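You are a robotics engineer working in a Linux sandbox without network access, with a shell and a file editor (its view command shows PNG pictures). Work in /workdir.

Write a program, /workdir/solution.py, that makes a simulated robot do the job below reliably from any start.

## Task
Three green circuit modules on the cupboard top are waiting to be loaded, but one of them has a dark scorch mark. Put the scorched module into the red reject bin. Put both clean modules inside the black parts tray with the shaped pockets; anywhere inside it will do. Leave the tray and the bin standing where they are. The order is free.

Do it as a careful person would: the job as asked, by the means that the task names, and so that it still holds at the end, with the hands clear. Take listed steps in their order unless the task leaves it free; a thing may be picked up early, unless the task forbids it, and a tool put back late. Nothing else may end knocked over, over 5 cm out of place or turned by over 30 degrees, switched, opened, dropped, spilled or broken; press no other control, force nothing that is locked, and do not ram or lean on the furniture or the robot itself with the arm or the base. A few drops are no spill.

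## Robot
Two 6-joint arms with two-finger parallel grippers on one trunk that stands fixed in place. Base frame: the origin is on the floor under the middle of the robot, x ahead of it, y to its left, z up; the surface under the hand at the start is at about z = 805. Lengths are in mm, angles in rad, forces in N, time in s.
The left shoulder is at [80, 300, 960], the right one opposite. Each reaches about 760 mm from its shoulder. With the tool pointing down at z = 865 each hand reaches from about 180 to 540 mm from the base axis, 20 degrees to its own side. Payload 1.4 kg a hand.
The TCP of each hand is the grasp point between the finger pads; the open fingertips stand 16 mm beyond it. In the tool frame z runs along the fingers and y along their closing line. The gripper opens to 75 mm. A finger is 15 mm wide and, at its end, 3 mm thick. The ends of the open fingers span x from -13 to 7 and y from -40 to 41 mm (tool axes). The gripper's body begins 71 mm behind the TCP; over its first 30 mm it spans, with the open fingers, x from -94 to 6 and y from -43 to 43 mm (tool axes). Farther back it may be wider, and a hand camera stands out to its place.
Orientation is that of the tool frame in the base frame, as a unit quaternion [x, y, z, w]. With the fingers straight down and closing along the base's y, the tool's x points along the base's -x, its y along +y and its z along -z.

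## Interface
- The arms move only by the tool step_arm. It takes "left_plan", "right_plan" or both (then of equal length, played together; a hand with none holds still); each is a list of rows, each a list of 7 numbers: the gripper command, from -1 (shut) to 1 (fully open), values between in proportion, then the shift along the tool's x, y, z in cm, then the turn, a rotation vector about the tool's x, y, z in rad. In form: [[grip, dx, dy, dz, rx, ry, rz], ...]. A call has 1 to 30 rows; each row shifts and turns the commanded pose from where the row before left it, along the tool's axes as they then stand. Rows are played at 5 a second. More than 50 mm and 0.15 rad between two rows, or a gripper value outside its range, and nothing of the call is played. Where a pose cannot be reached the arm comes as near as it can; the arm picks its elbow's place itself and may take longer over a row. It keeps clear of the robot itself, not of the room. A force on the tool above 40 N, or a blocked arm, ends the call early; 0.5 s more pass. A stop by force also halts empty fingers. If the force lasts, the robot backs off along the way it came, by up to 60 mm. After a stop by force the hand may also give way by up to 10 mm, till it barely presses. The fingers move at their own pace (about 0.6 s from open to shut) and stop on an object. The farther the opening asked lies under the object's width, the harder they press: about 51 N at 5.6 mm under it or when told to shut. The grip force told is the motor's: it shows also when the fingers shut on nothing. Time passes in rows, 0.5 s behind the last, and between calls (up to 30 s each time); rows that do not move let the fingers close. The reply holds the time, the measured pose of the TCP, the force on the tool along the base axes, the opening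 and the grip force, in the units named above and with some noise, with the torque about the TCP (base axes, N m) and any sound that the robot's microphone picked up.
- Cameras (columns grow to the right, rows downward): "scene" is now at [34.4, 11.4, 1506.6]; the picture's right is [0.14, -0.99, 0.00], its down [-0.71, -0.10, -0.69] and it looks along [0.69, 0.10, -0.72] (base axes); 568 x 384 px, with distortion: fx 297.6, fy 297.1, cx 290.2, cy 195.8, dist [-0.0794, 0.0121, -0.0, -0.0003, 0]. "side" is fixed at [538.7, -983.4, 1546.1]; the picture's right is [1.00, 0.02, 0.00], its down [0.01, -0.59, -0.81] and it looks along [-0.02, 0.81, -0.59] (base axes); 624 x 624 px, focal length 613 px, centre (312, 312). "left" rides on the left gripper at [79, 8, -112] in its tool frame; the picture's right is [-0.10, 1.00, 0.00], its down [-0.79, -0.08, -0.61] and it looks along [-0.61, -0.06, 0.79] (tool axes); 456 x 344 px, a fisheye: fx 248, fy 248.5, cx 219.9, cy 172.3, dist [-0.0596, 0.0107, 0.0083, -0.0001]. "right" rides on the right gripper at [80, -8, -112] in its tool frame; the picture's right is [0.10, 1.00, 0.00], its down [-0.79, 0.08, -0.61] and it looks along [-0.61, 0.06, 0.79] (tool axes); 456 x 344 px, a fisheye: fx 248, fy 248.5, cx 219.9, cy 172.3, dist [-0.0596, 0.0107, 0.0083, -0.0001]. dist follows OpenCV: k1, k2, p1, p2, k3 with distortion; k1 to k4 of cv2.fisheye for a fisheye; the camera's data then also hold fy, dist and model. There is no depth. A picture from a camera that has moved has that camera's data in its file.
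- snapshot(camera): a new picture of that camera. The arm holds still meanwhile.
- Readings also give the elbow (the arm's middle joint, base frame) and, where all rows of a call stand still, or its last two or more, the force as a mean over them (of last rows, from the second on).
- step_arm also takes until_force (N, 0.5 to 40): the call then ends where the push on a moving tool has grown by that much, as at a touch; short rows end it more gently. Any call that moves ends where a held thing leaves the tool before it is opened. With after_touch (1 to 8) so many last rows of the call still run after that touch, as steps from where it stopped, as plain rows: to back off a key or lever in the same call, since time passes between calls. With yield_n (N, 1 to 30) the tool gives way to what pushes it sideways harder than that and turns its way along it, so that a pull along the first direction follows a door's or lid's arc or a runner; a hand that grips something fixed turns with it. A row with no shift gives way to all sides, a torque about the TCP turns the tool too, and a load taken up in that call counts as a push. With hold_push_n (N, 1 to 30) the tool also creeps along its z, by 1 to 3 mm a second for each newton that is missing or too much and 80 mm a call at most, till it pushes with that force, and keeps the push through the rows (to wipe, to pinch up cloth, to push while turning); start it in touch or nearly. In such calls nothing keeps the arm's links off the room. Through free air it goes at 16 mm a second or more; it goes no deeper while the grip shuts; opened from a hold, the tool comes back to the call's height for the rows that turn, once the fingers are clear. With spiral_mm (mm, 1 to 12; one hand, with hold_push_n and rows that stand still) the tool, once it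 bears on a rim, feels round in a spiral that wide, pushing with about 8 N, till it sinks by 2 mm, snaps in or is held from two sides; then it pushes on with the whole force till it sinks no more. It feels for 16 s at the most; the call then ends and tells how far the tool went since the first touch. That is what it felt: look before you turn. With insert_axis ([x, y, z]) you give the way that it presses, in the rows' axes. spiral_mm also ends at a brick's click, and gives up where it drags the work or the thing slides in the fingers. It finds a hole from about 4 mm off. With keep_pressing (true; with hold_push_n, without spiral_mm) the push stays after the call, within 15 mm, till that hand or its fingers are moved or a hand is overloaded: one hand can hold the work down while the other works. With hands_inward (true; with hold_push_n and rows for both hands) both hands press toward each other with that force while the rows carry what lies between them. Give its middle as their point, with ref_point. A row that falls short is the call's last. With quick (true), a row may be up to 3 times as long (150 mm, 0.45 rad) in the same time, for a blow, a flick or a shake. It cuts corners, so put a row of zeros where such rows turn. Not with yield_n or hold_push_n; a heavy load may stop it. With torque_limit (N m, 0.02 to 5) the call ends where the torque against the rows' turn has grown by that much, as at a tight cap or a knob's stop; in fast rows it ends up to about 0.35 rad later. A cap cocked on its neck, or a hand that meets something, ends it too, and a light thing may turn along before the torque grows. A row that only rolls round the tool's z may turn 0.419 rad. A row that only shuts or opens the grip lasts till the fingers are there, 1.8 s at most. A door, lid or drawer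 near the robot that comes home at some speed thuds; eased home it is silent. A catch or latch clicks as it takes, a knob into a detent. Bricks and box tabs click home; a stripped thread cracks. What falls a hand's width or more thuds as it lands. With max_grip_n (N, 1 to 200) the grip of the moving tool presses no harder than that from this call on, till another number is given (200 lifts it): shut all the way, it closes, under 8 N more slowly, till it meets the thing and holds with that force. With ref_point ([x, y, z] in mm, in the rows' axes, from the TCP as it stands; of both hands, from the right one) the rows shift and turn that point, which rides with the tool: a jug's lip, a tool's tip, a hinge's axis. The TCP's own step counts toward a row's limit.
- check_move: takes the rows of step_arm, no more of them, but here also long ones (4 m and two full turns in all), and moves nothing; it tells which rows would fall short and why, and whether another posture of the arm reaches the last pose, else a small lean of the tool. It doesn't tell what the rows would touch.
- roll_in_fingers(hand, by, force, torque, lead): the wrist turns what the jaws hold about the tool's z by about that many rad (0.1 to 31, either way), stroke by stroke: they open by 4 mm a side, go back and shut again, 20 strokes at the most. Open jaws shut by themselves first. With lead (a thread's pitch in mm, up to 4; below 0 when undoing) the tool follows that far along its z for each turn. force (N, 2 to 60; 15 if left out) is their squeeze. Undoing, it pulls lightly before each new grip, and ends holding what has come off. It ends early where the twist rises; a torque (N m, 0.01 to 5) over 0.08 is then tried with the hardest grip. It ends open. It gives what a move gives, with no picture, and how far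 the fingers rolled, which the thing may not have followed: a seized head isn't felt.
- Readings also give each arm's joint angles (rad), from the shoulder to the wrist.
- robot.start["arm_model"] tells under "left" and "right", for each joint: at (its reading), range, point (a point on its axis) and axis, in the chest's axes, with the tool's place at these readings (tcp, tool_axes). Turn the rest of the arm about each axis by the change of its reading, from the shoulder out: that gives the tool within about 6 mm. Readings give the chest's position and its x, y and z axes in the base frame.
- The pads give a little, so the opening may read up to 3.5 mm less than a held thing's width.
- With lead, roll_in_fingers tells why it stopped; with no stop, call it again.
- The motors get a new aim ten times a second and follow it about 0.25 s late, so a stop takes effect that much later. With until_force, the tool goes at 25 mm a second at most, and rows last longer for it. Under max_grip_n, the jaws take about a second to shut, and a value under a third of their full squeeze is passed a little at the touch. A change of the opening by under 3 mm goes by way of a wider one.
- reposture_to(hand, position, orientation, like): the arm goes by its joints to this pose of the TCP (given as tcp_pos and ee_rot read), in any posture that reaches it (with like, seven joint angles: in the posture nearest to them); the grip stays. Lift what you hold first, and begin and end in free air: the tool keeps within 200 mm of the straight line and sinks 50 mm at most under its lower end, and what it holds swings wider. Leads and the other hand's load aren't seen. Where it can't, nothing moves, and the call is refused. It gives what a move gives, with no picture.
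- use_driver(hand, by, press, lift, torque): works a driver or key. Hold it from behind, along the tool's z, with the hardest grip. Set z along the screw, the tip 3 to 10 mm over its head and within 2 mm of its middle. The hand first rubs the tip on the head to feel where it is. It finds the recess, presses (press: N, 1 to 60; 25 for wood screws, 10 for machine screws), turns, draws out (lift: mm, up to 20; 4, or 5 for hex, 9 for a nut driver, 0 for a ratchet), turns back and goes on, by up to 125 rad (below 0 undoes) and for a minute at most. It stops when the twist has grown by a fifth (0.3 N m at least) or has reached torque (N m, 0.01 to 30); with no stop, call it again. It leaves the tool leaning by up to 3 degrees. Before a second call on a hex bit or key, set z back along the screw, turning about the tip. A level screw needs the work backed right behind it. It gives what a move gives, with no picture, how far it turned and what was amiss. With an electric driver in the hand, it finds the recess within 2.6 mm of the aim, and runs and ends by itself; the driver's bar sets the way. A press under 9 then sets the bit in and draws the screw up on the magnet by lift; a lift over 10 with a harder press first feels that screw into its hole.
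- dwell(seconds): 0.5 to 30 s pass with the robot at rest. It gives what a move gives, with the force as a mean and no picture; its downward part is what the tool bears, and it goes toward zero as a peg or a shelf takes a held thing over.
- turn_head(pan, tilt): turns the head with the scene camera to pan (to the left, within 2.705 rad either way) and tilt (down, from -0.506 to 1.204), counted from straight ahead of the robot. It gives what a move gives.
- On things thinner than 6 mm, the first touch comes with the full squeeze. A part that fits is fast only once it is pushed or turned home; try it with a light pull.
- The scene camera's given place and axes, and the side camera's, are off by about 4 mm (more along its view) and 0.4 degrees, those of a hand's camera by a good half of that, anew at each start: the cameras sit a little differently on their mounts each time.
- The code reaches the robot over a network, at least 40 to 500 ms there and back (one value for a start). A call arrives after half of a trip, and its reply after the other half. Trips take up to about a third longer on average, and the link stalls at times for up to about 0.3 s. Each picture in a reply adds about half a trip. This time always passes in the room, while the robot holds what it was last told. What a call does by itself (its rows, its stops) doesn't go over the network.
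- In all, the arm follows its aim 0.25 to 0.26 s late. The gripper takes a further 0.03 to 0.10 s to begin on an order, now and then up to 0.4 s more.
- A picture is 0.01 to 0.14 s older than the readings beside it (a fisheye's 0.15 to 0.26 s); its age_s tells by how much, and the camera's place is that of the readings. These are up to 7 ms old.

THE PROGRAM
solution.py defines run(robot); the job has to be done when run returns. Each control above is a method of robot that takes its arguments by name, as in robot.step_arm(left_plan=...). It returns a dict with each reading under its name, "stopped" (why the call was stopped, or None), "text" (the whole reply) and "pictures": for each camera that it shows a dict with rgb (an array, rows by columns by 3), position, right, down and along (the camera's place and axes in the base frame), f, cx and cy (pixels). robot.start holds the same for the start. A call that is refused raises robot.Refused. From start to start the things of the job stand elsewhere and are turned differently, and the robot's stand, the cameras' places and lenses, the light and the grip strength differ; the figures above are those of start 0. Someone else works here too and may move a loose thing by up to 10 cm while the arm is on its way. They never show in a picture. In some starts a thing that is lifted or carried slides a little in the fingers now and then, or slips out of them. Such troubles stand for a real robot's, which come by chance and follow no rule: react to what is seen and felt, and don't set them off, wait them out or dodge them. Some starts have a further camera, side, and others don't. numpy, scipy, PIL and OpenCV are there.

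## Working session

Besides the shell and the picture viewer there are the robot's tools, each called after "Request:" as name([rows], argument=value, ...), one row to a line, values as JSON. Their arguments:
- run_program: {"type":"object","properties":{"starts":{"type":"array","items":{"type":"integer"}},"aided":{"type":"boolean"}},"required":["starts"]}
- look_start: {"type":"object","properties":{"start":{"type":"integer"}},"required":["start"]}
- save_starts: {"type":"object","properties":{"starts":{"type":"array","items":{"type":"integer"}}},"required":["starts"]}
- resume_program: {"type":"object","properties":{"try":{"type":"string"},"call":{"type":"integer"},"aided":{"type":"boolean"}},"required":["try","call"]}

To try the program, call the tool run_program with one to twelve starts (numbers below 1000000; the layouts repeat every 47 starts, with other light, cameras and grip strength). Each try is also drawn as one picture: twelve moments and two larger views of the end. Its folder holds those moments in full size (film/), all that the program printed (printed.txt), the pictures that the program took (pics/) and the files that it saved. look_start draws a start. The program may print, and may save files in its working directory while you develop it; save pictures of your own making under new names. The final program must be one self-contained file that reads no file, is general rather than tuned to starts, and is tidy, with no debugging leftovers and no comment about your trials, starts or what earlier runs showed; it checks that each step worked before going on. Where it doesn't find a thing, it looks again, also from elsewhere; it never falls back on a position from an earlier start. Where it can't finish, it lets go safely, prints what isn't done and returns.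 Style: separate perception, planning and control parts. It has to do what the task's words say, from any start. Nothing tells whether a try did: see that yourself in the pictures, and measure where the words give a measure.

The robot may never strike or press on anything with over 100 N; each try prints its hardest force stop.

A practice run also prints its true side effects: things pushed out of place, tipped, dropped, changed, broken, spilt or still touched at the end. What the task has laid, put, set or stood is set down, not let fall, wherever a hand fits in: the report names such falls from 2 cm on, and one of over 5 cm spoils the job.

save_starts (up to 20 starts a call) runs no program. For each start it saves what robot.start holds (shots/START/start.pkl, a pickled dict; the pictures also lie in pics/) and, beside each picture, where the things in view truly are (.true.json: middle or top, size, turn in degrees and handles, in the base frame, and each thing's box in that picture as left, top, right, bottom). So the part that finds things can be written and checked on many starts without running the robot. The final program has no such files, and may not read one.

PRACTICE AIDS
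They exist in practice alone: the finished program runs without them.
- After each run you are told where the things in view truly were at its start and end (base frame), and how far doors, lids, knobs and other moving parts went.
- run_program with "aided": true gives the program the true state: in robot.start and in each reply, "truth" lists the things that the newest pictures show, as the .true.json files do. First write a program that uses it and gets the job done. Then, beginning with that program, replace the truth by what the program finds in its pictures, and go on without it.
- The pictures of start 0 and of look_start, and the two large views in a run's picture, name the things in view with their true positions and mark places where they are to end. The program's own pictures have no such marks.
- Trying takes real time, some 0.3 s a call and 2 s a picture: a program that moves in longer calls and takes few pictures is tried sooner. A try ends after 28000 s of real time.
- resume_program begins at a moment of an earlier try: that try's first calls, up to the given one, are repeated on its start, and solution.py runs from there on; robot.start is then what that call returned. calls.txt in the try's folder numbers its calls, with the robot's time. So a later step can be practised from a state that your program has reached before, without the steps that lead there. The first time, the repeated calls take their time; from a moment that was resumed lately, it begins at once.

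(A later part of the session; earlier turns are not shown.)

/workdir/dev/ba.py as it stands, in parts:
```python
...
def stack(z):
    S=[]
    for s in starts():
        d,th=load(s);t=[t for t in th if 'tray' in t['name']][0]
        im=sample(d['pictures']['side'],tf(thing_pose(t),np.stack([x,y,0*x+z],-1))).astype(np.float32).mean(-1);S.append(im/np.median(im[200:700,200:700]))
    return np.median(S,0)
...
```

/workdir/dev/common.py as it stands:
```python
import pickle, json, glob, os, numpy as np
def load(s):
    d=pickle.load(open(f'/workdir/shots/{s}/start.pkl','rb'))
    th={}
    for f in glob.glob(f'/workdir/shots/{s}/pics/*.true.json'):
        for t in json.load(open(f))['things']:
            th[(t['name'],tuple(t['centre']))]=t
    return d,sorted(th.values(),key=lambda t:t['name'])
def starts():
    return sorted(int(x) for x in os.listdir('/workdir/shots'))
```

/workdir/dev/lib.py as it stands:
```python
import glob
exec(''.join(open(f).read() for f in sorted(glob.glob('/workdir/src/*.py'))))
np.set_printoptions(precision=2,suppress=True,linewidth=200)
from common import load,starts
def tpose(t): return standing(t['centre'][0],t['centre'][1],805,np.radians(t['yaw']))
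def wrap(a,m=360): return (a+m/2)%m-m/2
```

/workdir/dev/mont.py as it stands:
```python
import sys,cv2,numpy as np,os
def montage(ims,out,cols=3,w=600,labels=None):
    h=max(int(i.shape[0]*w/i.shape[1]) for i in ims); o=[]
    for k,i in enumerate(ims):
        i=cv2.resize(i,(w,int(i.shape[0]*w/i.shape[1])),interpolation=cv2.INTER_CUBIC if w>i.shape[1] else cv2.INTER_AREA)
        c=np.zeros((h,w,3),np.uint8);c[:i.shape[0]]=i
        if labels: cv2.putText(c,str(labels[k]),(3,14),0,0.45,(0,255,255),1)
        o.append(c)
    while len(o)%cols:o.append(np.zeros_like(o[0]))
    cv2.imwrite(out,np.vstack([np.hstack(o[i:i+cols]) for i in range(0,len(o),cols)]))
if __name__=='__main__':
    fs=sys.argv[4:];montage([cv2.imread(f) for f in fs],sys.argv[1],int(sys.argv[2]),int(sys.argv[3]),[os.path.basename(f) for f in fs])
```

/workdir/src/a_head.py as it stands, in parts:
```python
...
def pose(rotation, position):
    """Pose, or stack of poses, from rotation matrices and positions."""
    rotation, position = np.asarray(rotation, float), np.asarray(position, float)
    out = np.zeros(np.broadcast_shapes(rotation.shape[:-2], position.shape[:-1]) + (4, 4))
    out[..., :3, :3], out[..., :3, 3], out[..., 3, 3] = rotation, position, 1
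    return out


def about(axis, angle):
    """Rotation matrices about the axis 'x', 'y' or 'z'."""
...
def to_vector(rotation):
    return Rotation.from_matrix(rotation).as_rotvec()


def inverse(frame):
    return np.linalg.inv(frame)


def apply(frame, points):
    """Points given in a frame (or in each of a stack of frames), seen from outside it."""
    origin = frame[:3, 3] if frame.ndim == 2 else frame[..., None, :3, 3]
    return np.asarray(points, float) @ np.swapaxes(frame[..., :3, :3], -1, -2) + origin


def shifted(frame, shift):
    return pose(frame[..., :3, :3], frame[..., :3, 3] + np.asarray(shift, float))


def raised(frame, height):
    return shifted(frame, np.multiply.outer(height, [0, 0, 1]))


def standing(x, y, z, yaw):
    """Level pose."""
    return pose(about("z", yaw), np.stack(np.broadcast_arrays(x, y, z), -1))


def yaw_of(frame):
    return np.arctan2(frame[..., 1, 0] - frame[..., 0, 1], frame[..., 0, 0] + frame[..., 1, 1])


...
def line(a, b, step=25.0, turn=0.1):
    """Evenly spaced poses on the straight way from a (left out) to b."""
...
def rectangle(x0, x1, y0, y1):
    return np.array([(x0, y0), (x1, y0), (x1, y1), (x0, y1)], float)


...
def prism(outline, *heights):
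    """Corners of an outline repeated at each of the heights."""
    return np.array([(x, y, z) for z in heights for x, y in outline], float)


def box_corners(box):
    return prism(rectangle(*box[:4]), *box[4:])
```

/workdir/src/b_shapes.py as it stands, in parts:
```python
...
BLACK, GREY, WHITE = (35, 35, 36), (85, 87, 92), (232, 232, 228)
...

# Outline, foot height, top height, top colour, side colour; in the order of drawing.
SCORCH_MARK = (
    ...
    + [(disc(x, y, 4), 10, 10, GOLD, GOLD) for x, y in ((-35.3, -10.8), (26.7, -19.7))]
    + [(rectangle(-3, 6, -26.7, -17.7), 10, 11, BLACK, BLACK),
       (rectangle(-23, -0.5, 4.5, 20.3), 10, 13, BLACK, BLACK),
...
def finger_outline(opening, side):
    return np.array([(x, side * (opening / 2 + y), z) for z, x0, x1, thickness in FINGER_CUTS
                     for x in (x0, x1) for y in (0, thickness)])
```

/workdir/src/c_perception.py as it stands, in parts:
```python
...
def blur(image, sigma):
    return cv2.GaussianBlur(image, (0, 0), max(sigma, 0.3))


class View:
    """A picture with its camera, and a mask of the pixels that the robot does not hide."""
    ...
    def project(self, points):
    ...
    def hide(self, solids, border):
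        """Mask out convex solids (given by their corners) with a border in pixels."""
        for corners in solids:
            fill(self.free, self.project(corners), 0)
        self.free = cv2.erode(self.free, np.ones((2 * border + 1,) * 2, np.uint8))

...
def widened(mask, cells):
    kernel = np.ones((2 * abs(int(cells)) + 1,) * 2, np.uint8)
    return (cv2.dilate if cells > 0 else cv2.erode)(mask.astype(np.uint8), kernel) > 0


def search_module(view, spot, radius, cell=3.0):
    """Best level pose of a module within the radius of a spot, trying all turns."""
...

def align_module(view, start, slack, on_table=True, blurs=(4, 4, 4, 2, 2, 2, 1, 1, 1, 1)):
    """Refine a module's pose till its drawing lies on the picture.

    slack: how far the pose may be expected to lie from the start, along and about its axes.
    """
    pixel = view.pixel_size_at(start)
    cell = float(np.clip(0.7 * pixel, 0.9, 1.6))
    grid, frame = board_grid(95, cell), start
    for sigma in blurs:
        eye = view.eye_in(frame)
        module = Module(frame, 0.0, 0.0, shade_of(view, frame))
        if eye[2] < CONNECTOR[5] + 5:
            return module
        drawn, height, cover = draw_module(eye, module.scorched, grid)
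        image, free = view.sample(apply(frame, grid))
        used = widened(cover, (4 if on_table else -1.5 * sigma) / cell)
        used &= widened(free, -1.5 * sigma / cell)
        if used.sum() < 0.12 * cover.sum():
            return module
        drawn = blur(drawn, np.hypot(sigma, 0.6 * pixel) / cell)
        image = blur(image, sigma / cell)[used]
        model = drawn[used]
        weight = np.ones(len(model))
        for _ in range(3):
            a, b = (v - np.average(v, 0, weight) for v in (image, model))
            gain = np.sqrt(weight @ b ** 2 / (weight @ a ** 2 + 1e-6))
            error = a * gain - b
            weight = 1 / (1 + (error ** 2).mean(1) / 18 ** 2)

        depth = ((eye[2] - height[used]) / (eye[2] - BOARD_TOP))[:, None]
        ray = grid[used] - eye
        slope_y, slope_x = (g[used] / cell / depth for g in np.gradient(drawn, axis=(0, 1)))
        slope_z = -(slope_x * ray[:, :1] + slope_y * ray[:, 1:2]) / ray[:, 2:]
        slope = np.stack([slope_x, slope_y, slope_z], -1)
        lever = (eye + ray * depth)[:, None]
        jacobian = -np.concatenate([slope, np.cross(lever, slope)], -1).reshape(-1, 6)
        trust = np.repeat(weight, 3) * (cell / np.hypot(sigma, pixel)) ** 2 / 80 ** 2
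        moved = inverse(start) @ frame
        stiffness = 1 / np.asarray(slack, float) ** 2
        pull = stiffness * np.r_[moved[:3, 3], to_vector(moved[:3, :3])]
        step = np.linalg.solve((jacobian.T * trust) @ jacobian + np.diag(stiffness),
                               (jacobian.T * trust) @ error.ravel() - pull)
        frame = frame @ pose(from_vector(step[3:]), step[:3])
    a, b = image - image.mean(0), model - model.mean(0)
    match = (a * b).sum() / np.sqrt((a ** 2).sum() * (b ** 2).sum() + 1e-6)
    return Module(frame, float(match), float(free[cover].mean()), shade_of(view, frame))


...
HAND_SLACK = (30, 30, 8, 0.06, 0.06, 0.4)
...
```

```bash
cd /workdir/src; cat > d_planning.py <<'E'
# ======================================================================================
# Planning
# ======================================================================================


class Kinematics:
    """Closed-form kinematics of one arm: swing, shoulder, elbow, wrist pitch, wrist yaw, roll.

    skew is the true tool frame within the one that the motors report, as far as it is known.
    """

    UPPER_ARM, FOREARM, CROOK = 264.0, np.hypot(60, 245), np.arctan2(60, 245)
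    WRIST_TO_TCP = np.array([44.0, 0.0, 166.3])
    LOW = np.array([-2.2, -1.2, 0.0, -1.51, -1.3, -2.03])
    HIGH = np.array([2.2, 1.95, 2.75, 1.51, 1.3, 2.03])
    STRETCH = 514.0

    def __init__(self, side):
        self.side = side
        self.foot = np.array([60.0, 300.0 * side, 960.0])
        self.skew = np.eye(4)

    def tool(self, joints):
        swing, shoulder, elbow, pitch, yaw, roll = np.moveaxis(np.asarray(joints, float), -1, 0)
        return (pose(about("z", swing), self.foot) @ pose(about("y", shoulder), [20, 0, 0])
                @ pose(about("y", elbow), [0, 0, 264]) @ pose(about("y", pitch), [-60, 0, 245])
                @ pose(about("x", yaw) @ about("z", roll), [0, 0, 74])
                @ pose(np.eye(3), self.WRIST_TO_TCP) @ self.skew)

    def solve(self, tool):
        """Joint angles for tool poses, and the reserve to the arm's limits (roughly in mm)."""
        tool = tool @ inverse(self.skew)
        axes = tool[..., :3, :3]
        wrist = tool[..., :3, 3] - axes @ self.WRIST_TO_TCP - self.foot
        swing = np.arctan2(wrist[..., 1], wrist[..., 0])
        axes = about("z", -swing) @ axes
        slope = np.arctan2(axes[..., 0, 2], axes[..., 2, 2]) % (2 * np.pi)
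        axes = about("y", -slope) @ axes
        yaw = np.arctan2(-axes[..., 1, 2], axes[..., 2, 2])
        roll = np.arctan2(-axes[..., 0, 1], axes[..., 0, 0])
        out = np.hypot(wrist[..., 0], wrist[..., 1]) - 20 - 74 * np.sin(slope)
        up = wrist[..., 2] - 74 * np.cos(slope)
        span, a, b = np.hypot(out, up), self.UPPER_ARM, self.FOREARM
        held = np.minimum(span, self.STRETCH)
        bend = np.arccos(np.clip((held ** 2 - a ** 2 - b ** 2) / (2 * a * b), -1, 1))
        shoulder = np.arctan2(out, up) - np.arctan2(b * np.sin(bend), a + b * np.cos(bend))
        elbow = bend + self.CROOK
        joints = np.stack([swing, shoulder, elbow, slope - shoulder - elbow, yaw, roll], -1)
        room = np.minimum(joints - self.LOW, self.HIGH - joints).min(-1)
        return np.clip(joints, self.LOW, self.HIGH), np.minimum(self.STRETCH - span, 120 * room)

    def joints(self, tool):
        return self.solve(tool)[0]

    def reserve(self, tool):
        return self.solve(tool)[1]

    def nearest(self, tool):
        """The poses themselves where they are in reach, else close ones that are."""
        return self.tool(self.joints(tool))

    def bearing(self, points):
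        return np.arctan2(points[..., 1] - self.foot[1], points[..., 0] - self.foot[0])

    def rest_pose(self):
        return self.tool([0.95 * self.side, -0.2, 1.65, 1.3, 0, 0])


def along_edges(corners, spacing=15.0):
    """Points all round a closed polygon."""
    return np.concatenate([
        np.linspace(a, b, int(np.ceil(np.linalg.norm(b - a) / spacing)), endpoint=False)
        for a, b in zip(corners, np.roll(corners, -1, 0))])


def as_balls(points, radius=0.0):
    return np.c_[points, np.full(len(points), radius)]


def hand_balls(opening):
    """The hand with its camera as balls (x, y, z, radius) in the tool frame."""
    fingers = [along_edges(cut[[0, 1, 3, 2]]) for side in (-1, 1)
               for cut in finger_outline(opening, side).reshape(-1, 4, 3)]
    body = [along_edges(prism(rectangle(-94, 6, -45, 45), z), 20) for z in (-71, -97)]
    return np.concatenate([
        as_balls(np.concatenate(fingers + body)),
        as_balls([(-44, 0, z) for z in (-115, -140, -165)], 34),
        as_balls([(-44, 0, z) for z in (-205, -240)], 48),
        as_balls([(x, 0, -124) for x in range(0, 70, 16)], 12),
        as_balls([(88, y, -124) for y in (-8, 8)], 20)])


MODULE_POINTS = np.concatenate([along_edges(prism(rectangle(*box[:4]), z))
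                                for box in MODULE_BOXES for z in box[4:]])
MODULE_MIDDLE = np.array([-4.0, -3.0, 7.0])


def module_balls(in_hand):
    return as_balls(apply(in_hand, MODULE_POINTS))


def clearance(tools, balls, obstacles, table=True):
    """Least distance from the balls, at each tool pose, to obstacles given as (pose, boxes)."""
    points, radius = apply(tools, balls[:, :3]), balls[:, 3]
    least = points[..., 2] - TABLE_Z if table else np.full(points.shape[:-1], np.inf)
    for frame, boxes in obstacles:
        local = apply(inverse(frame), points)
        for box in boxes:
            outside = np.maximum(np.maximum(box[::2] - local, local - box[1::2]), 0)
            least = np.minimum(least, np.sqrt(np.einsum("...i,...i", outside, outside)))
    return (least - radius).min(-1)


@dataclass
class Grasp:
    tool: np.ndarray     # pose of the tool in the module's frame
    width: float
    opening: float       # with which the fingers come and go
    cost: float


def make_grasps():
    """Pinches of the connector's flanks and grips across the tab, leaning by various angles."""
    grasps = []
    for quarter, lean in product(range(4), np.radians(np.arange(-30, 51, 10))):
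        axes = about("z", quarter * np.pi / 2) @ about("y", np.pi - lean)
        if quarter % 2:
            tips, width, opening, cost = [-16.0, 41.0, 2.0], 54.0, 75.0, 6.0
        else:
            tips, width, opening, cost = [-13.0, 44.5, 13.0], 16.4, 44.0, 0.0
        position = np.array(tips) - 16 * axes[:, 2] + [0, 0, 7 * abs(np.sin(lean))]
        position[:2] += 5 * axes[:2, 2]
        grasps.append(Grasp(pose(axes, position), width, opening, cost + 14 * lean ** 2))
    return grasps


GRASPS = make_grasps()


E
cat > e_control.py <<'E'
# ======================================================================================
# Control
# ======================================================================================


class Trouble(Exception):
    """A step did not work out."""


class Arm:
    """One arm. Rows are relative to the commanded pose, so that pose is tracked here."""

    FULL_OPENING = 75.0

    def __init__(self, robot, name):
        self.robot, self.name = robot, name
        self.kinematics = Kinematics(1 if name == "left" else -1)
        self.reading = robot.start
        self.command = self.reported
        self.opening = self.FULL_OPENING
        self.held = None      # pose of the held module in the tool frame

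    @property
    def reported(self):
        return pose(Rotation.from_quat(self.reading[f"{self.name}_ee_rot"]).as_matrix(),
                    self.reading[f"{self.name}_tcp_pos"])

    @property
    def tool(self):
        return self.reported @ self.kinematics.skew

    @property
    def aim(self):
        return self.command @ self.kinematics.skew

    @property
    def width(self):
        return self.reading[f"{self.name}_width"]

    def look(self):
        """A picture from the hand's camera, with the hand masked out."""
        view = View(self.robot.snapshot(camera=self.name)["pictures"][self.name])
        view.pose = self.tool @ inverse(self.reported) @ view.pose
        solids = [finger_outline(self.width, side) for side in (-1, 1)]
        solids.append(box_corners((-94, 9, -60, 60, -130, -64)))
        view.hide([apply(self.tool, solid) for solid in solids], 5)
        return view

    def follow(self, path, **options):
        """Play the poses as rows. Returns why the arm stopped early, or None."""
        commands = self.kinematics.nearest(np.asarray(path)) @ inverse(self.kinematics.skew)
        commands = np.concatenate([line(a, b, 45, 0.14)
                                   for a, b in zip([self.command, *commands], commands)])
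        grip = 2 * self.opening / self.FULL_OPENING - 1
        for first in range(0, len(commands), 30):
            batch = np.array([self.command, *commands[first:first + 30]])
            steps = inverse(batch[:-1]) @ batch[1:]
            rows = np.c_[np.full(len(steps), grip), steps[:, :3, 3] / 10,
                         to_vector(steps[:, :3, :3])]
            self.reading = self.robot.step_arm(**{f"{self.name}_plan": rows.tolist()}, **options)
            self.command = batch[-1]
            if self.reading["stopped"]:
                way = np.concatenate([line(a, b, 1, 0.01) for a, b in zip(batch, batch[1:])])
                self.command = min(way, key=lambda at: np.dot(gap(at, self.reported), (1, 50)))
                return self.reading["stopped"]
        return None

    def set_opening(self, opening, **options):
        self.opening = opening
        self.follow([self.aim] * 2, **options)

    def settle(self, target, tolerance=1.5, **options):
        """Go straight to the target, and make up for what the soft joints fall short."""
        stop = self.follow(line(self.aim, target, 12), **options)
        for _ in range(3):
            short = target[:3, 3] - self.tool[:3, 3]
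            if stop or np.linalg.norm(short) < tolerance or gap(self.aim, target)[0] > 12:
                break
            stop = self.follow([shifted(self.aim, 0.8 * short.clip(-8, 8))], **options)
        return stop


E
cd ../dev; cat > t2.py <<'E'
from lib import *
K={'L':Kinematics(1),'R':Kinematics(-1)}
print([round(float(clearance(standing(0,0,805,0)@g.tool,hand_balls(g.opening)[-12:],[])),0) for g in GRASPS])
for s in starts():
    d,th=load(s);o=f'{s:2d} '
    obs=[(tpose(t),MODULE_BOXES if 'module' in t['name'] else BIN_WALLS if 'bin' in t['name'] else (TRAY_BODY,*TRAY_WALLS)) for t in th]
    for i in (0,1,4):
        M=tpose(th[i]);o+=f" | {th[i]['centre'][:2]}"
        for h,k in K.items():
            n=[g for g in GRASPS if min(k.reserve(M@g.tool),k.reserve(raised(M@g.tool,35)))>6]
            m=[g for g in n if clearance(M@g.tool,hand_balls(g.opening),obs[:i]+obs[i+1:],False)>10]
            o+=f' {h} {np.linalg.norm(M[:2,3]-k.foot[:2]):.0f} {len(n)}/{len(m)}'
    print(o,'bin',np.linalg.norm(tpose(th[3])[:2,3]-K['R'].foot[:2]).round())
E
python3 t2.py
```

```text
[74.0, 89.0, 102.0, 110.0, 117.0, 97.0, 74.0, 48.0, 21.0, 63.0, 78.0, 91.0, 99.0, 106.0, 86.0, 63.0, 37.0, 10.0, 74.0, 89.0, 102.0, 110.0, 117.0, 97.0, 74.0, 48.0, 21.0, 63.0, 78.0, 91.0, 99.0, 106.0, 86.0, 63.0, 37.0, 10.0]
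 0  | [496.0, -138.0] L 618 3/0 R 465 24/16 | [696.0, -121.0] L 763 0/0 R 661 1/1 | [416.0, -345.0] L 737 0/0 R 359 23/23 bin 653.0
 1  | [439.0, -167.0] L 601 5/5 R 402 21/20 | [610.0, -160.0] L 717 0/0 R 568 2/1 | [419.0, -331.0] L 726 0/0 R 360 21/21 bin 616.0
 2  | [347.0, 31.0] L 393 16/13 R 438 12/10 | [526.0, 23.0] L 542 6/2 R 567 2/1 | [404.0, -129.0] L 550 4/3 R 384 23/22 bin 683.0
 3  | [399.0, 119.0] L 384 17/17 R 539 8/7 | [601.0, 67.0] L 589 1/1 R 654 1/1 | [411.0, -102.0] L 534 9/8 R 403 17/17 bin 761.0
 4  | [468.0, -227.0] L 666 0/0 R 414 12/12 | [684.0, -138.0] L 762 0/0 R 645 2/0 | [446.0, -392.0] L 792 0/0 R 397 16/16 bin 746.0
 5  | [465.0, -221.0] L 660 1/1 R 413 24/24 | [710.0, -168.0] L 801 0/0 R 663 2/1 | [429.0, -434.0] L 822 0/0 R 393 24/21 bin 728.0
 6  | [371.0, 113.0] L 363 18/15 R 517 7/6 | [639.0, 87.0] L 617 1/1 R 696 0/0 | [377.0, -40.0] L 465 19/19 R 410 21/21 bin 674.0
 7  | [431.0, 59.0] L 442 20/20 R 516 14/14 | [683.0, 69.0] L 664 2/2 R 724 0/0 | [461.0, -116.0] L 578 5/4 R 441 20/20 bin 613.0
 8  | [408.0, -10.0] L 466 10/8 R 453 13/13 | [718.0, -27.0] L 735 0/0 R 712 0/0 | [457.0, -308.0] L 726 0/0 R 397 22/22 bin 701.0
 9  | [400.0, -35.0] L 477 8/8 R 431 14/13 | [553.0, -36.0] L 597 2/0 R 559 2/1 | [375.0, -248.0] L 632 1/1 R 319 19/19 bin 567.0
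10  | [504.0, 54.0] L 508 16/8 R 568 4/4 | [644.0, 22.0] L 647 0/0 R 667 1/1 | [482.0, -192.0] L 648 0/0 R 436 14/13 bin 653.0
11  | [427.0, 97.0] L 419 14/14 R 541 10/10 | [649.0, 66.0] L 634 2/2 R 693 1/0 | [406.0, -24.0] L 474 10/9 R 443 14/13 bin 591.0
12  | [456.0, 39.0] L 474 18/16 R 521 16/14 | [693.0, -1.0] L 701 0/0 R 700 0/0 | [383.0, -136.0] L 543 10/10 R 362 21/21 bin 639.0
13  | [356.0, 80.0] L 369 14/14 R 482 8/8 | [606.0, 113.0] L 577 4/2 R 685 0/0 | [407.0, -98.0] L 528 3/2 R 402 23/23 bin 679.0
14  | [388.0, 106.0] L 381 20/20 R 522 13/13 | [560.0, 52.0] L 558 8/4 R 611 2/2 | [424.0, -122.0] L 557 5/5 R 405 19/19 bin 749.0
15  | [369.0, -120.0] L 521 7/3 R 358 14/12 | [569.0, -161.0] L 687 1/0 R 528 10/9 | [391.0, -288.0] L 675 1/1 R 331 19/18 bin 517.0
16  | [386.0, -183.0] L 583 1/1 R 346 22/20 | [646.0, -111.0] L 716 0/0 R 616 6/2 | [382.0, -316.0] L 695 0/0 R 322 22/22 bin 576.0
17  | [411.0, -321.0] L 713 0/0 R 352 21/21 | [641.0, -274.0] L 817 0/0 R 582 2/2 | [418.0, -467.0] L 846 0/0 R 395 15/12 bin 652.0
18  | [406.0, -184.0] L 595 7/4 R 365 21/18 | [547.0, -89.0] L 623 0/0 R 531 10/2 | [399.0, -321.0] L 708 1/0 R 340 23/16 bin 622.0
19  | [437.0, -149.0] L 586 3/3 R 406 23/23 | [637.0, -158.0] L 737 0/0 R 594 2/1 | [369.0, -381.0] L 748 0/0 R 319 23/22 bin 749.0
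20  | [453.0, -208.0] L 642 1/1 R 404 20/20 | [620.0, -224.0] L 767 0/0 R 565 10/9 | [463.0, -404.0] L 811 0/0 R 416 23/16 bin 610.0
21  | [412.0, 5.0] L 459 14/11 R 466 13/12 | [658.0, -2.0] L 670 0/0 R 668 0/0 | [433.0, -142.0] L 578 2/1 R 405 21/21 bin 611.0
22  | [377.0, 105.0] L 372 19/13 R 514 6/5 | [633.0, 73.0] L 616 3/3 R 684 0/0 | [363.0, -63.0] L 473 10/9 R 385 16/16 bin 631.0
23  | [449.0, -63.0] L 532 6/3 R 456 13/13 | [587.0, -49.0] L 632 0/0 R 584 3/3 | [545.0, -234.0] L 721 0/0 R 489 10/2 bin 705.0
24  | [312.0, -177.0] L 539 3/3 R 280 20/19 | [464.0, -154.0] L 608 2/0 R 430 19/18 | [381.0, -380.0] L 752 0/0 R 331 19/7 bin 559.0
25  | [479.0, -11.0] L 522 5/2 R 509 4/4 | [694.0, -7.0] L 704 0/0 R 698 0/0 | [391.0, -174.0] L 578 3/3 R 354 21/21 bin 609.0
26  | [402.0, -143.0] L 560 2/2 R 376 23/23 | [636.0, -174.0] L 746 0/0 R 590 2/2 | [383.0, -400.0] L 771 0/0 R 338 22/22 bin 585.0
27  | [482.0, -126.0] L 600 1/1 R 456 14/14 | [623.0, -91.0] L 685 0/0 R 601 2/2 | [385.0, -267.0] L 654 0/0 R 327 22/22 bin 689.0
28  | [359.0, -93.0] L 494 9/9 R 364 21/20 | [633.0, -99.0] L 698 0/0 R 607 2/2 | [434.0, -322.0] L 726 0/0 R 375 14/13 bin 625.0
29  | [523.0, -68.0] L 591 6/3 R 518 11/10 | [718.0, -85.0] L 762 0/0 R 692 0/0 | [450.0, -218.0] L 648 0/0 R 399 17/17 bin 686.0
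30  | [428.0, -32.0] L 496 8/5 R 455 14/13 | [566.0, -42.0] L 611 0/0 R 568 3/3 | [398.0, -262.0] L 656 2/2 R 340 16/16 bin 710.0
31  | [525.0, 105.0] L 504 22/13 R 617 3/3 | [682.0, 25.0] L 680 0/0 R 702 1/0 | [438.0, -86.0] L 540 4/4 R 434 17/17 bin 685.0
32  | [397.0, 156.0] L 366 22/14 R 567 2/2 | [655.0, 149.0] L 614 2/2 R 745 0/0 | [391.0, -97.0] L 517 4/4 R 388 22/22 bin 693.0
33  | [369.0, -92.0] L 499 13/13 R 372 20/20 | [745.0, -96.0] L 791 0/0 R 715 0/0 | [467.0, -296.0] L 722 0/0 R 407 22/22 bin 624.0
```

```bash
cd /workdir/dev; cat > x_common.py <<'E'
np.set_printoptions(precision=1,suppress=True,linewidth=200)
def tpose(t): return standing(t['centre'][0],t['centre'][1],805,np.radians(t['yaw']))
def six(T): return np.r_[T[:3,3],np.degrees(to_vector(T[:3,:3]))]
def jmove(arm,T):
    k=arm.kinematics;a,b=k.joints(arm.aim),k.joints(T);n=int(np.abs(a-b).max()/0.08)+2
    s=arm.follow(k.tool(np.linspace(a,b,n)[1:]))
    if s or 'reach' in arm.reading['text']:print('STOP',s,arm.reading['text'][-400:])
def locate(arm,guess):
    v=arm.look();m=align_module(v,guess,HAND_SLACK,blurs=(6,6,6,4,4,4,2,2,2,1,1,1,1))
    C=about('z',yaw_of(guess))@m.pose[:3,:3].T;T=arm.tool
    arm.kinematics.skew=arm.kinematics.skew@pose(T[:3,:3].T@C@T[:3,:3],[0,0,0])
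    M=pose(C@m.pose[:3,:3],T[:3,3]+C@(m.pose[:3,3]-T[:3,3]))
    print('locate',round(m.match,2),round(m.seen,2),six(M),'skew',six(arm.kinematics.skew)[3:]);return M
def inhand(arm,H):
    v=arm.look();m=align_module(v,arm.tool@H,(10,10,10,.2,.2,.2),False);H2=inverse(arm.tool)@m.pose
    print('inhand',round(m.match,2),round(m.seen,2),six(inverse(H)@H2),'w',arm.width,arm.reading[arm.name+'_gripper_force']);return H2
def truth(robot,near,cam='side'):
    th=robot.snapshot(camera=cam)['truth'];t=min(th,key=lambda t:np.linalg.norm(np.array(t['centre'])-near));return t
def pick(arm,M,g):
    arm.opening=g.opening
    jmove(arm,raised(M@g.tool,60));M=locate(arm,M)
    arm.settle(raised(M@g.tool,25));M=locate(arm,M)
    arm.settle(M@g.tool);M=locate(arm,M);print('at grasp',six(inverse(g.tool)@inverse(M)@arm.tool))
    arm.set_opening(0);H=inhand(arm,inverse(g.tool))
    arm.follow(line(arm.aim,raised(arm.aim,60),15));return inhand(arm,H)
E
cat > x4.py <<'E'
def run(robot):
    L,R=Arm(robot,'left'),Arm(robot,'right')
    th=sorted(robot.start['truth'],key=lambda t:(t['name'],t['centre'][0]))
    for A in (L,R): A.follow(line(A.aim,raised(A.aim,100)));jmove(A,A.kinematics.rest_pose())
    robot.turn_head(pan=0.,tilt=0.9);robot.snapshot(camera='scene')
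    k=R.kinematics
    # drag
    M=tpose(th[1]);b=k.bearing(M[:3,3]);Rr=about('z',b)@about('y',np.pi-0.95)@about('z',-1.57)
    tip=apply(M,[0,-10,12]);T=pose(Rr,tip-16*Rr[:,2]);R.opening=0
    jmove(R,raised(T,170));jmove(R,raised(T,45));locate(R,M);R.settle(raised(T,6))
    T=raised(R.aim,-25);R.follow(line(R.aim,T,5));print('press',six(inverse(T)@R.tool),R.reading['right_contact_force']);R.look()
    for i in range(2):
        R.follow(line(R.aim,shifted(R.aim,-25*np.array([np.cos(b),np.sin(b),0])),8));print(R.tool[:3,3],R.reading['right_contact_force'],truth(robot,M[:3,3]))
    R.look();R.follow(line(R.aim,raised(R.aim,90)))
    # tab grasp
    M=tpose(th[4]);g=min((g for g in GRASPS if g.width>30 and k.reserve(M@g.tool)>5 and g.tool[1,0]<0),key=lambda g:g.cost)
    H=pick(R,M,g)
    for p,t in (((480,-330,1050),0.9),((720,-420,1060),1.4),((790,-420,950),1.3),((560,-400,940),1.25)):
        T=pose(about('z',k.bearing(np.array(p)))@about('y',np.pi-t),p);print('res',k.reserve(T));jmove(R,T);H=inhand(R,H);P=R.tool@H
        c=apply(P,[0,0,15]);print('err',six(inverse(T)@R.tool),'pred',c,np.degrees(np.arccos(P[2,2])),apply(P,MODULE_POINTS)[:,2].min(),truth(robot,c))
    low=apply(R.tool@H,MODULE_POINTS)[:,2].min()
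    R.settle(raised(R.tool,805+3-low));print(truth(robot,c));R.set_opening(75);print(R.reading['text'][-200:]);print(truth(robot,c));R.follow(line(R.aim,raised(R.aim,90)))
    # pinch
    k=L.kinematics;M=tpose(th[0]);g=min((g for g in GRASPS if g.width<30 and k.reserve(M@g.tool)>5),key=lambda g:g.cost-k.reserve(M@g.tool)/100)
    jmove(L,raised(M@g.tool,140));H=pick(L,M,g);print(truth(robot,M[:3,3]));L.settle(M@g.tool);L.set_opening(44);L.follow(line(L.aim,raised(L.aim,90)))
E
cat ../src/*.py x_common.py x4.py > ../solution.py
```

```text
(no output)
```

Request:
run_program(starts=[2], aided=true)

```text
start 2: the program ran to its end; ended at 120 s after 79 calls; force stops 0; side effects: none; picture: runs/006_start2/film.png
truly, at the start (base frame, mm): scorched control module middle [404.0, -129.0, 820.0], turned -54.0 degrees; red reject bin middle [738.0, -220.0, 867.0], turned 177.0 degrees; control module middle [347.0, 31.0, 820.0], turned 6.0 degrees; high parts tray middle [566.0, 347.0, 847.0], turned -98.0 degrees; control module middle [526.0, 23.0, 820.0], turned -68.0 degrees
truly, at the end (base frame, mm): scorched control module middle [591.0, -414.0, 820.0], turned -97.0 degrees; red reject bin middle [738.0, -220.0, 867.0], turned 177.0 degrees; control module middle [349.0, 32.0, 820.0], turned 6.0 degrees; high parts tray middle [566.0, 347.0, 847.0], turned -98.0 degrees; control module middle [505.0, 2.0, 820.0], turned -68.0 degrees
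0.8  0.5 -0.4 -1.2  1.7  0.1] w 53.3 56.8
inhand 0.93 0.86 [-0.3  0.4  0.6 -0.3  0.3  0.1] w 53.3 56.7
res 105.29070201616604
inhand 0.69 0.89 [ 1.9  4.6 -6.1 14.8  1.3  0.9] w 53.3 56.2
err [ 5.9  0.7  2.8 -0.3  1.6 -0.4] pred [ 459.6 -347.2 1007.6] 63.28901742364865 950.0973198556446 {'name': 'scorched control module', 'centre': [455.0, -344.0, 1006.0], 'size': [86.0, 112.0, 30.0], 'yaw': -92.0, 'tilt': 49, 'foot_top_z': [954.0, 1059.0]}
res 60.99927767363391
inhand 0.6 0.9 [-0.7  0.9 -1.3  1.8  1.7  1.3] w 53.3 57.2
err [11.4  0.8 -1.2 -0.1  2.1  0. ] pred [ 716.3 -437.6 1009.3] 93.16205702591073 952.3206975949064 {'name': 'scorched control module', 'centre': [713.0, -432.0, 1003.0], 'size': [86.0, 112.0, 30.0], 'yaw': -99.0, 'tilt': 77, 'foot_top_z': [945.0, 1060.0]}
res 10.688199042923827
inhand 0.58 0.9 [-0.7  1.8  0.7  5.9  2.   1.8] w 53.3 56.8
err [ 5.5 -3.6 -1.   0.2  1.   0.2] pred [ 782.7 -441.3  905.4] 94.36250641645061 847.7230798323176 {'name': 'scorched control module', 'centre': [779.0, -439.0, 899.0], 'size': [86.0, 112.0, 30.0], 'yaw': -98.0, 'tilt': 73, 'foot_top_z': [841.0, 957.0]}
res 64.42364408016059
inhand 0.57 0.91 [-0.2 -0.7  1.1  4.5  0.7 -0. ] w 53.3 56.4
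err [14.2  2.8  1.8 -0.2  2.7 -0.1] pred [ 548.9 -414.3  884.8] 94.30078662908412 827.3602515284982 {'name': 'scorched control module', 'centre': [547.0, -409.0, 881.0], 'size': [86.0, 112.0, 30.0], 'yaw': -99.0, 'tilt': 68, 'foot_top_z': [824.0, 939.0]}
{'name': 'scorched control module', 'centre': [545.0, -409.0, 863.0], 'size': [86.0, 112.0, 30.0], 'yaw': -99.0, 'tilt': 67, 'foot_top_z': [805.0, 920.0]}
1207.1]
right joints allow a turn about the tool's z of: [2.094, -1.92]
chest position: [-0.0, -0.1, 960.1]
chest axes: [[1.0, 0.0, 0.0], [0.0, 1.0, 0.0], [0.0, 0.0, 1.0]]
head pan, tilt: [0.0, 0.899]
{'name': 'scorched control module', 'centre': [591.0, -414.0, 820.0], 'size': [86.0, 112.0, 30.0], 'yaw': -97.0, 'tilt': 0, 'foot_top_z': [805.0, 835.0]}
locate 0.85 0.91 [346.7  26.8 802.4  -0.    0.    6. ] skew [-0.3  0.5  1.6]
locate 0.82 0.79 [346.7  26.4 805.5   0.   -0.    6. ] skew [ 1.1 -0.2  2. ]
locate 0.75 0.72 [346.2  27.5 809.1   0.   -0.    6. ] skew [3.2 0.1 2.7]
at grasp [ 0.2 -0.6  1.2  2.2  0.7  0.6]
inhand 0.82 0.78 [ 0.6  0.  -1.8  0.6 -0.3 -0.4] w 15.3 56.8
inhand 0.79 0.78 [ 0.3 -0.1 -0.3 -0.5  0.2  0. ] w 15.3 57.0
{'name': 'control module', 'centre': [349.0, 29.0, 862.0], 'size': [86.0, 112.0, 30.0], 'yaw': 6.0, 'tilt': 2, 'foot_top_z': [845.0, 879.0]}
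```

```bash
cd /workdir; head -10 runs/006_start2/printed.txt | cut -c1-220; cd dev;  python3 mont.py ../view/m.png 5 370 $(ls ../runs/006_start2/pics/*_{right,left}.png | grep -v 000_ | sed -n '1,3p;6,12p;15,17p') $(ls ../runs/006_start2/pics/*_side.png | sed -n '2p;7p')
```

```text
locate 0.32 0.99 [534.4  29.1 811.7   0.    0.  -68. ] skew [3.8 0.4 2.3]
press [ -2.4 -41.9  -7.3   6.6  -0.2   0.1] [-0.3, -1.2, 5.7]
[503.1   9.4 834.8] [2.3, 3.1, 0.9] {'name': 'control module', 'centre': [526.0, 23.0, 820.0], 'size': [86.0, 112.0, 30.0], 'yaw': -68.0, 'tilt': 0, 'foot_top_z': [805.0, 835.0]}
[484.5  -3.8 834.4] [3.6, 2.7, 1.3] {'name': 'control module', 'centre': [515.0, 13.0, 820.0], 'size': [86.0, 112.0, 30.0], 'yaw': -68.0, 'tilt': 0, 'foot_top_z': [805.0, 835.0]}
locate 0.86 0.96 [ 403.6 -125.9  804.6   -0.     0.   -54. ] skew [-3.   1.5  3.6]
locate 0.9 0.94 [ 403.3 -125.8  807.1   -0.     0.   -54. ] skew [-2.3  2.9  4.2]
locate 0.88 0.91 [ 404.4 -125.5  806.9   -0.     0.   -54. ] skew [-1.3  2.4  4.5]
at grasp [ 0.2  0.2 -1.   1.1 -0.7  0.4]
inhand 0.93 0.86 [ 0.8  0.5 -0.4 -1.2  1.7  0.1] w 53.3 56.8
inhand 0.93 0.86 [-0.3  0.4  0.6 -0.3  0.3  0.1] w 53.3 56.7
```

View /workdir/view/m.png

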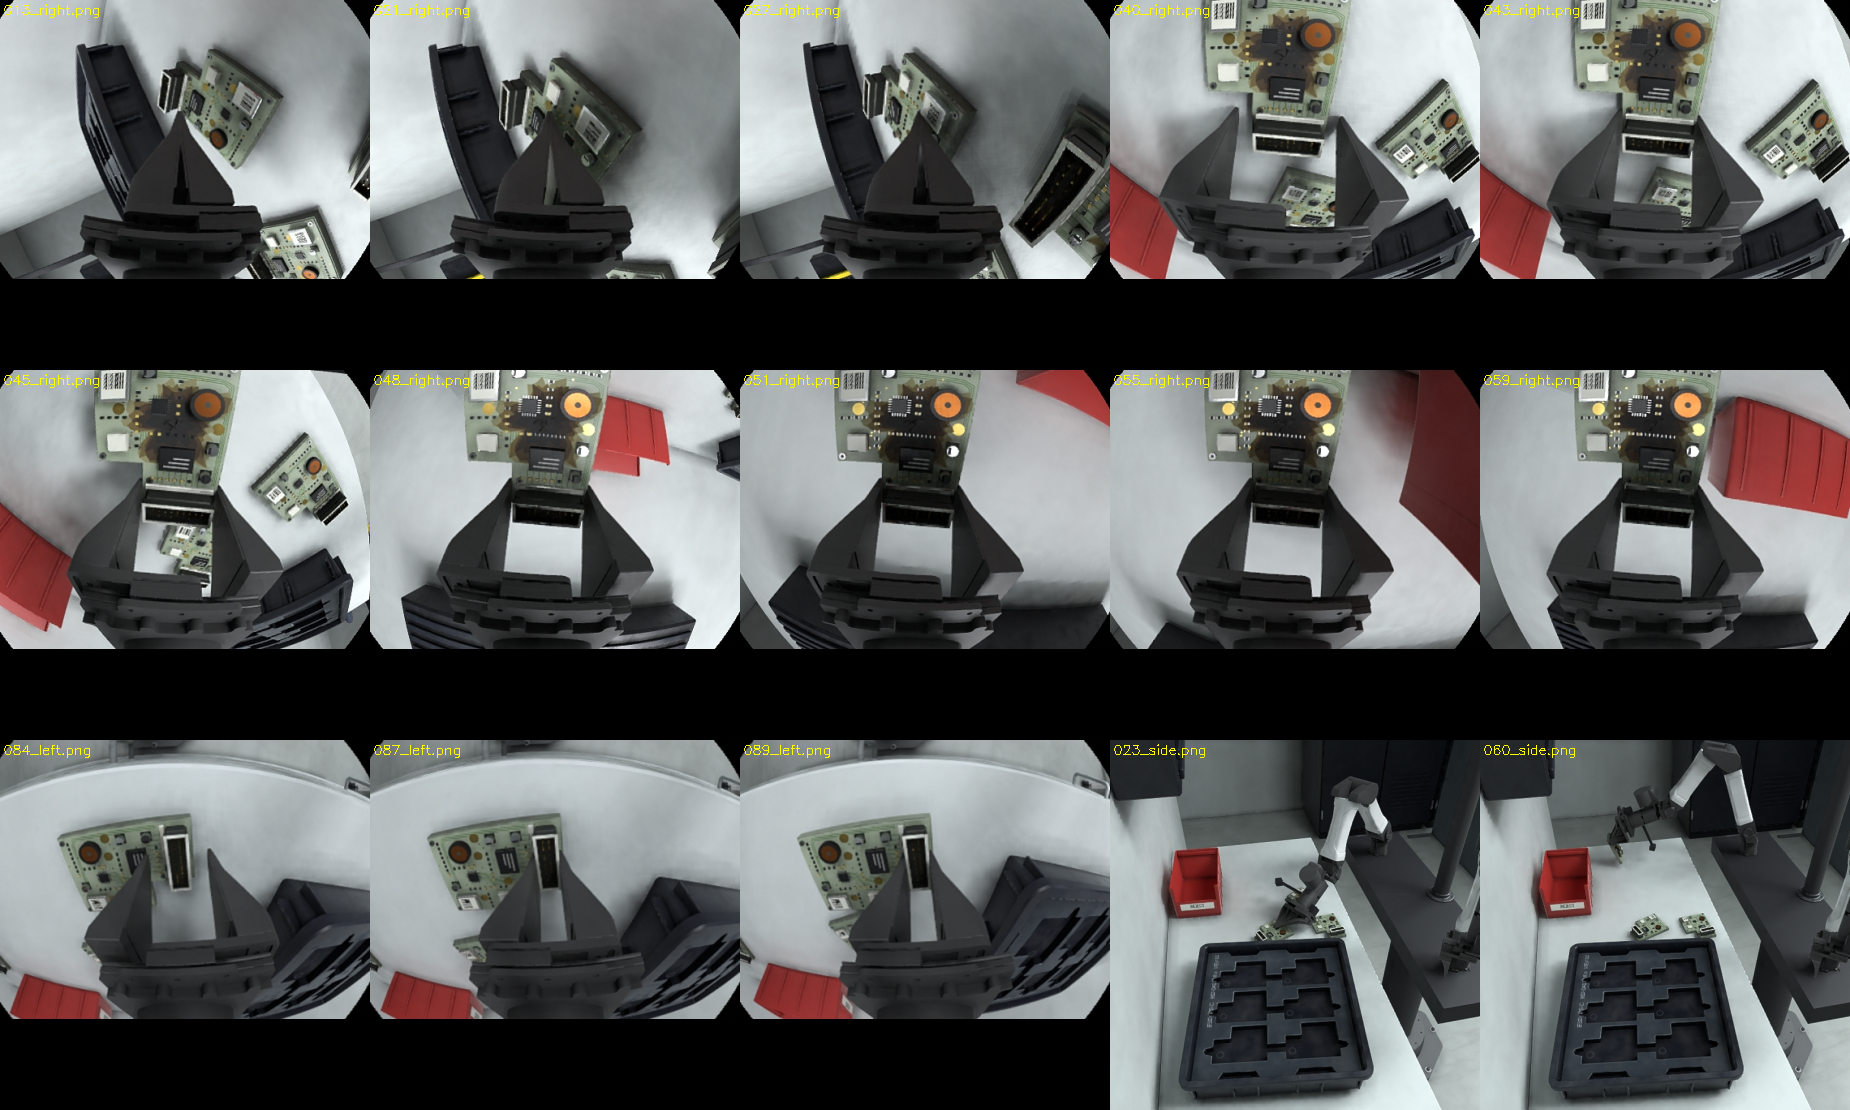

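```bash
cd /workdir/dev; python3 - <<'E'
p='/workdir/src/c_perception.py';s=open(p).read()
a=s.index("        used = widened(cover, (4 if");b=s.index("        depth = ((eye[2]")
s=s[:a]+'''        used = widened(cover, (3 if on_table else -1) / cell) & free
        if used.sum() < 0.15 * cover.sum():
            return module
        drawn = detail(blur(drawn, 0.6 * pixel / cell), used, sigma / cell)
        image, model = detail(image, used, sigma / cell)[used], drawn[used]
        weight = np.ones(len(model))
        for _ in range(3):
            power_image, power_model = (np.average(v ** 2, 0, weight).mean() + 1e-6
                                        for v in (image, model))
            error = image * np.sqrt(power_model / power_image) - model
            weight = 1 / (1 + (error ** 2).mean(1) / (0.4 * power_model))

'''+s[b:]
s=s.replace("** 2 / 80 ** 2","** 2 / (5 * power_model)")
s=s.replace('''    a, b = image - image.mean(0), model - model.mean(0)
    match = (a * b).sum() / np.sqrt((a ** 2).sum() * (b ** 2).sum() + 1e-6)
''','''    match = (image * model).sum() / np.sqrt((image ** 2).sum() * (model ** 2).sum() + 1e-6)
''')
s=s.replace('''def align_module(''','''def detail(image, mask, sigma):
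    """Contrast of the masked part of an image at one scale, free of shading and colour cast."""
    mask = mask.astype(np.float32)
    fine, broad = (blur(image * mask[..., None], s) / (blur(mask, s)[..., None] + 1e-6) + 8
                   for s in (sigma, 5 + 2 * sigma))
    return fine / broad - 1


def align_module(''')
open(p,'w').write(s)
p='/workdir/src/b_shapes.py';s=open(p).read()
s=s.replace('''    + [(rectangle(-3, 6,''','''    + [(rectangle(x - 1.3, x + 1.3, y - 0.9, y + 0.9), 10, 10, BLACK, BLACK)
       for first, last, count in RESISTOR_ROWS for x, y in np.linspace(first, last, count)]
    + [(rectangle(-3, 6,''')
s=s.replace('''# Outline, foot''','''RESISTOR_ROWS = (((-36, -46.4), (-8.6, -46.4), 7), ((-19.8, -3.8), (-4.5, -3.8), 4),
                 ((22.6, -14.1), (38, -14.1), 4), ((-9.6, -28.2), (-9.6, -38.4), 3),
                 ((14.5, -20.2), (14.5, -30.3), 3), ((14.5, 5.1), (14.5, 0.1), 2))
# Outline, foot''')
open(p,'w').write(s)
E
cat >> lib.py <<'E'
import json,pickle
def six(T): return np.r_[T[:3,3],np.degrees(to_vector(T[:3,:3]))]
def picture(f):
    d=json.load(open(f[:-4]+'.json'));d['rgb']=cv2.imread(f)[:,:,::-1];return d
def handview(pic,hand,width,start):
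    d=load(start)[0];T0=pose(Rotation.from_quat(d[hand+'_ee_rot']).as_matrix(),d[hand+'_tcp_pos'])
    v=View(pic);T=v.pose@inverse(View(d['pictures'][hand]).pose)@T0
    v.hide([apply(T,s) for s in [finger_outline(width,-1),finger_outline(width,1),box_corners((-94, 9, -60, 60, -130, -64))]],5);return v,T
def overlay(v,frames,boxes=MODULE_BOXES):
    im=v.rgb.copy();im[v.free==0]*=[.6,.6,1];im=cv2.resize(im.astype(np.uint8)[:,:,::-1],None,fx=2,fy=2)
    for F in frames:
        for b in boxes:
            cv2.polylines(im,[((v.project(apply(F,prism(rectangle(*b[:4]),b[5])))+.5)*2-.5).round().astype(np.int32)],True,(255,0,255),1)
    return im
E
cat > t3.py <<'E'
from lib import *
from mont import montage
import time
d,th=load(2);ims=[]
for f in ['043','045','048','051','055','059']:
    v,T=handview(picture(f'../runs/006_start2/pics/{f}_right.png'),'right',53.3,2)
    g=[g for g in GRASPS if g.cost==6 and g.tool[1,0]<0][0]
    t0=time.time();m=align_module(v,T@inverse(g.tool),(10,10,10,.2,.2,.2),False);print(f,round(m.match,2),round(m.shade,2),six(g.tool@inverse(T)@m.pose),round(time.time()-t0,2))
ims.append(overlay(v,[m.pose]))
for run,f,w,i in [('003','016_right',75,4),('003','021_right',75,4),('003','026_right',75,4),('003','036_right',75,0),('003','041_right',75,0),('003','046_right',75,0),('003','051_right',75,1),('003','056_right',75,1),('003','060_right',75,1),('004','085_left',75,0),('004','090_left',75,0),('004','095_left',75,0),('006','013_right',0,1),('006','021_right',0,1),('006','040_right',75,4),('006','084_left',44,0)]:
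    v,T=handview(picture(f'../runs/{run}_start2/pics/{f}.png'),f[4:],w,2);M=tpose(th[i])
    S=search_module(v,M[:3,3],42);m=align_module(v,S,HAND_SLACK)
    Tt=M@inverse(m.pose)@T
    print(f,round(m.match,2),round(m.seen,2),round(m.shade,2),six(inverse(M)@m.pose),'tcp err',Tt[:3,3]-T[:3,3],'skew',six(inverse(T)@Tt)[3:])
    if f in('026_right','060_right','013_right','021_right','084_left'):ims.append(overlay(v,[m.pose]))
montage(ims,'../view/m.png',3,520)
E
python3 t3.py
```

```text
043 0.89 0.3 [ 0.57  0.48  0.42 -2.99  1.63  0.12] 0.21
045 0.89 0.31 [ 0.54  0.55  0.33 -2.92  1.67  0.12] 0.2
048 0.82 0.31 [-0.2   0.2   0.55 -2.11  2.41  0.44] 0.2
051 0.71 0.23 [-1.   -0.15  1.31 -3.61  2.72  0.93] 0.19
055 0.7 0.23 [-1.05 -0.27  1.4  -3.96  3.15  1.16] 0.19
059 0.71 0.23 [-1.02  0.04  0.7  -2.79  3.56  1.2 ] 0.19
016_right 0.77 0.9 0.3 [ 0.46 -0.23  1.06 -0.49 -1.63  4.35] tcp err [-0.34 -2.72 -1.57] skew [-1.66 -0.19  4.36]
021_right 0.88 0.96 0.32 [-2.48 -0.85 -1.48 -1.44 -1.85  3.86] tcp err [ 1.1  -5.61  0.92] skew [-1.26  2.    3.85]
026_right 0.15 0.87 0.2 [  3.28  -9.85   1.98   0.72   2.09 -86.78] tcp err [-12.42  35.06  -2.23] skew [  0.33   2.67 -86.77]
036_right 0.78 0.68 1.07 [-0.81  4.18  4.06 -0.28 -0.79  4.42] tcp err [-0.57 -4.33 -4.19] skew [-0.78  0.34  4.41]
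041_right 0.89 0.98 0.97 [-3.24  5.06  1.94 -1.25 -1.37  3.45] tcp err [ 3.17 -6.08 -2.73] skew [-0.14  1.85  3.45]
046_right 0.11 0.95 0.51 [  31.82  -38.76   -1.41   -3.24   -0.95 -126.56] tcp err [12.4   2.27  0.55] skew [   2.75   -2.73 -126.54]
051_right 0.45 0.97 0.81 [-3.07 12.61  3.72 -2.24 -0.11  8.17] tcp err [-15.98  -1.67  -5.81] skew [ 3.91 -2.03  7.24]
056_right 0.77 1.0 0.98 [-5.53  2.09  7.73  0.56 -1.54  3.77] tcp err [-2.5  -2.25 -7.52] skew [-0.86 -0.    4.02]
060_right 0.33 0.98 0.48 [-7.75 23.35  7.19 -0.62  1.05  8.99] tcp err [-29.42   0.7   -8.11] skew [ 6.71 -0.13  6.1 ]
085_left 0.85 1.0 1.03 [-1.34 -5.83 -2.08 -2.3  -0.69  1.56] tcp err [3.21 0.18 2.19] skew [-0.97  2.14  1.64]
090_left 0.85 1.0 1.01 [-3.04 -5.42 -3.38 -2.69 -1.6   1.65] tcp err [5.11 1.41 2.55] skew [-0.44  3.1   1.64]
095_left 0.12 0.96 0.6 [-15.67  21.37   4.09  -4.96  -4.02 165.16] tcp err [-56.24  23.91  -4.92] skew [  6.63   2.98 165.12]
013_right 0.67 0.93 1.76 [-5.37 13.33  5.92  0.06 -0.72  6.69] tcp err [-12.29  -7.28  -5.98] skew [0.12 5.06 4.43]
021_right 0.07 0.63 1.11 [  9.76 -25.48  -0.32   1.6    3.16 130.98] tcp err [ 13.19 -15.     0.43] skew [ -6.2  111.45  68.62]
040_right 0.83 0.91 0.3 [ 0.72  3.38  1.97 -1.5  -0.91  4.63] tcp err [-0.34 -3.65 -0.66] skew [-0.58 -1.34  4.74]
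084_left 0.9 0.74 0.74 [ 1.65 -4.43 -2.79 -2.79  0.65  1.07] tcp err [-1.53  2.84  4.78] skew [-2.78 -0.76  1.02]
```

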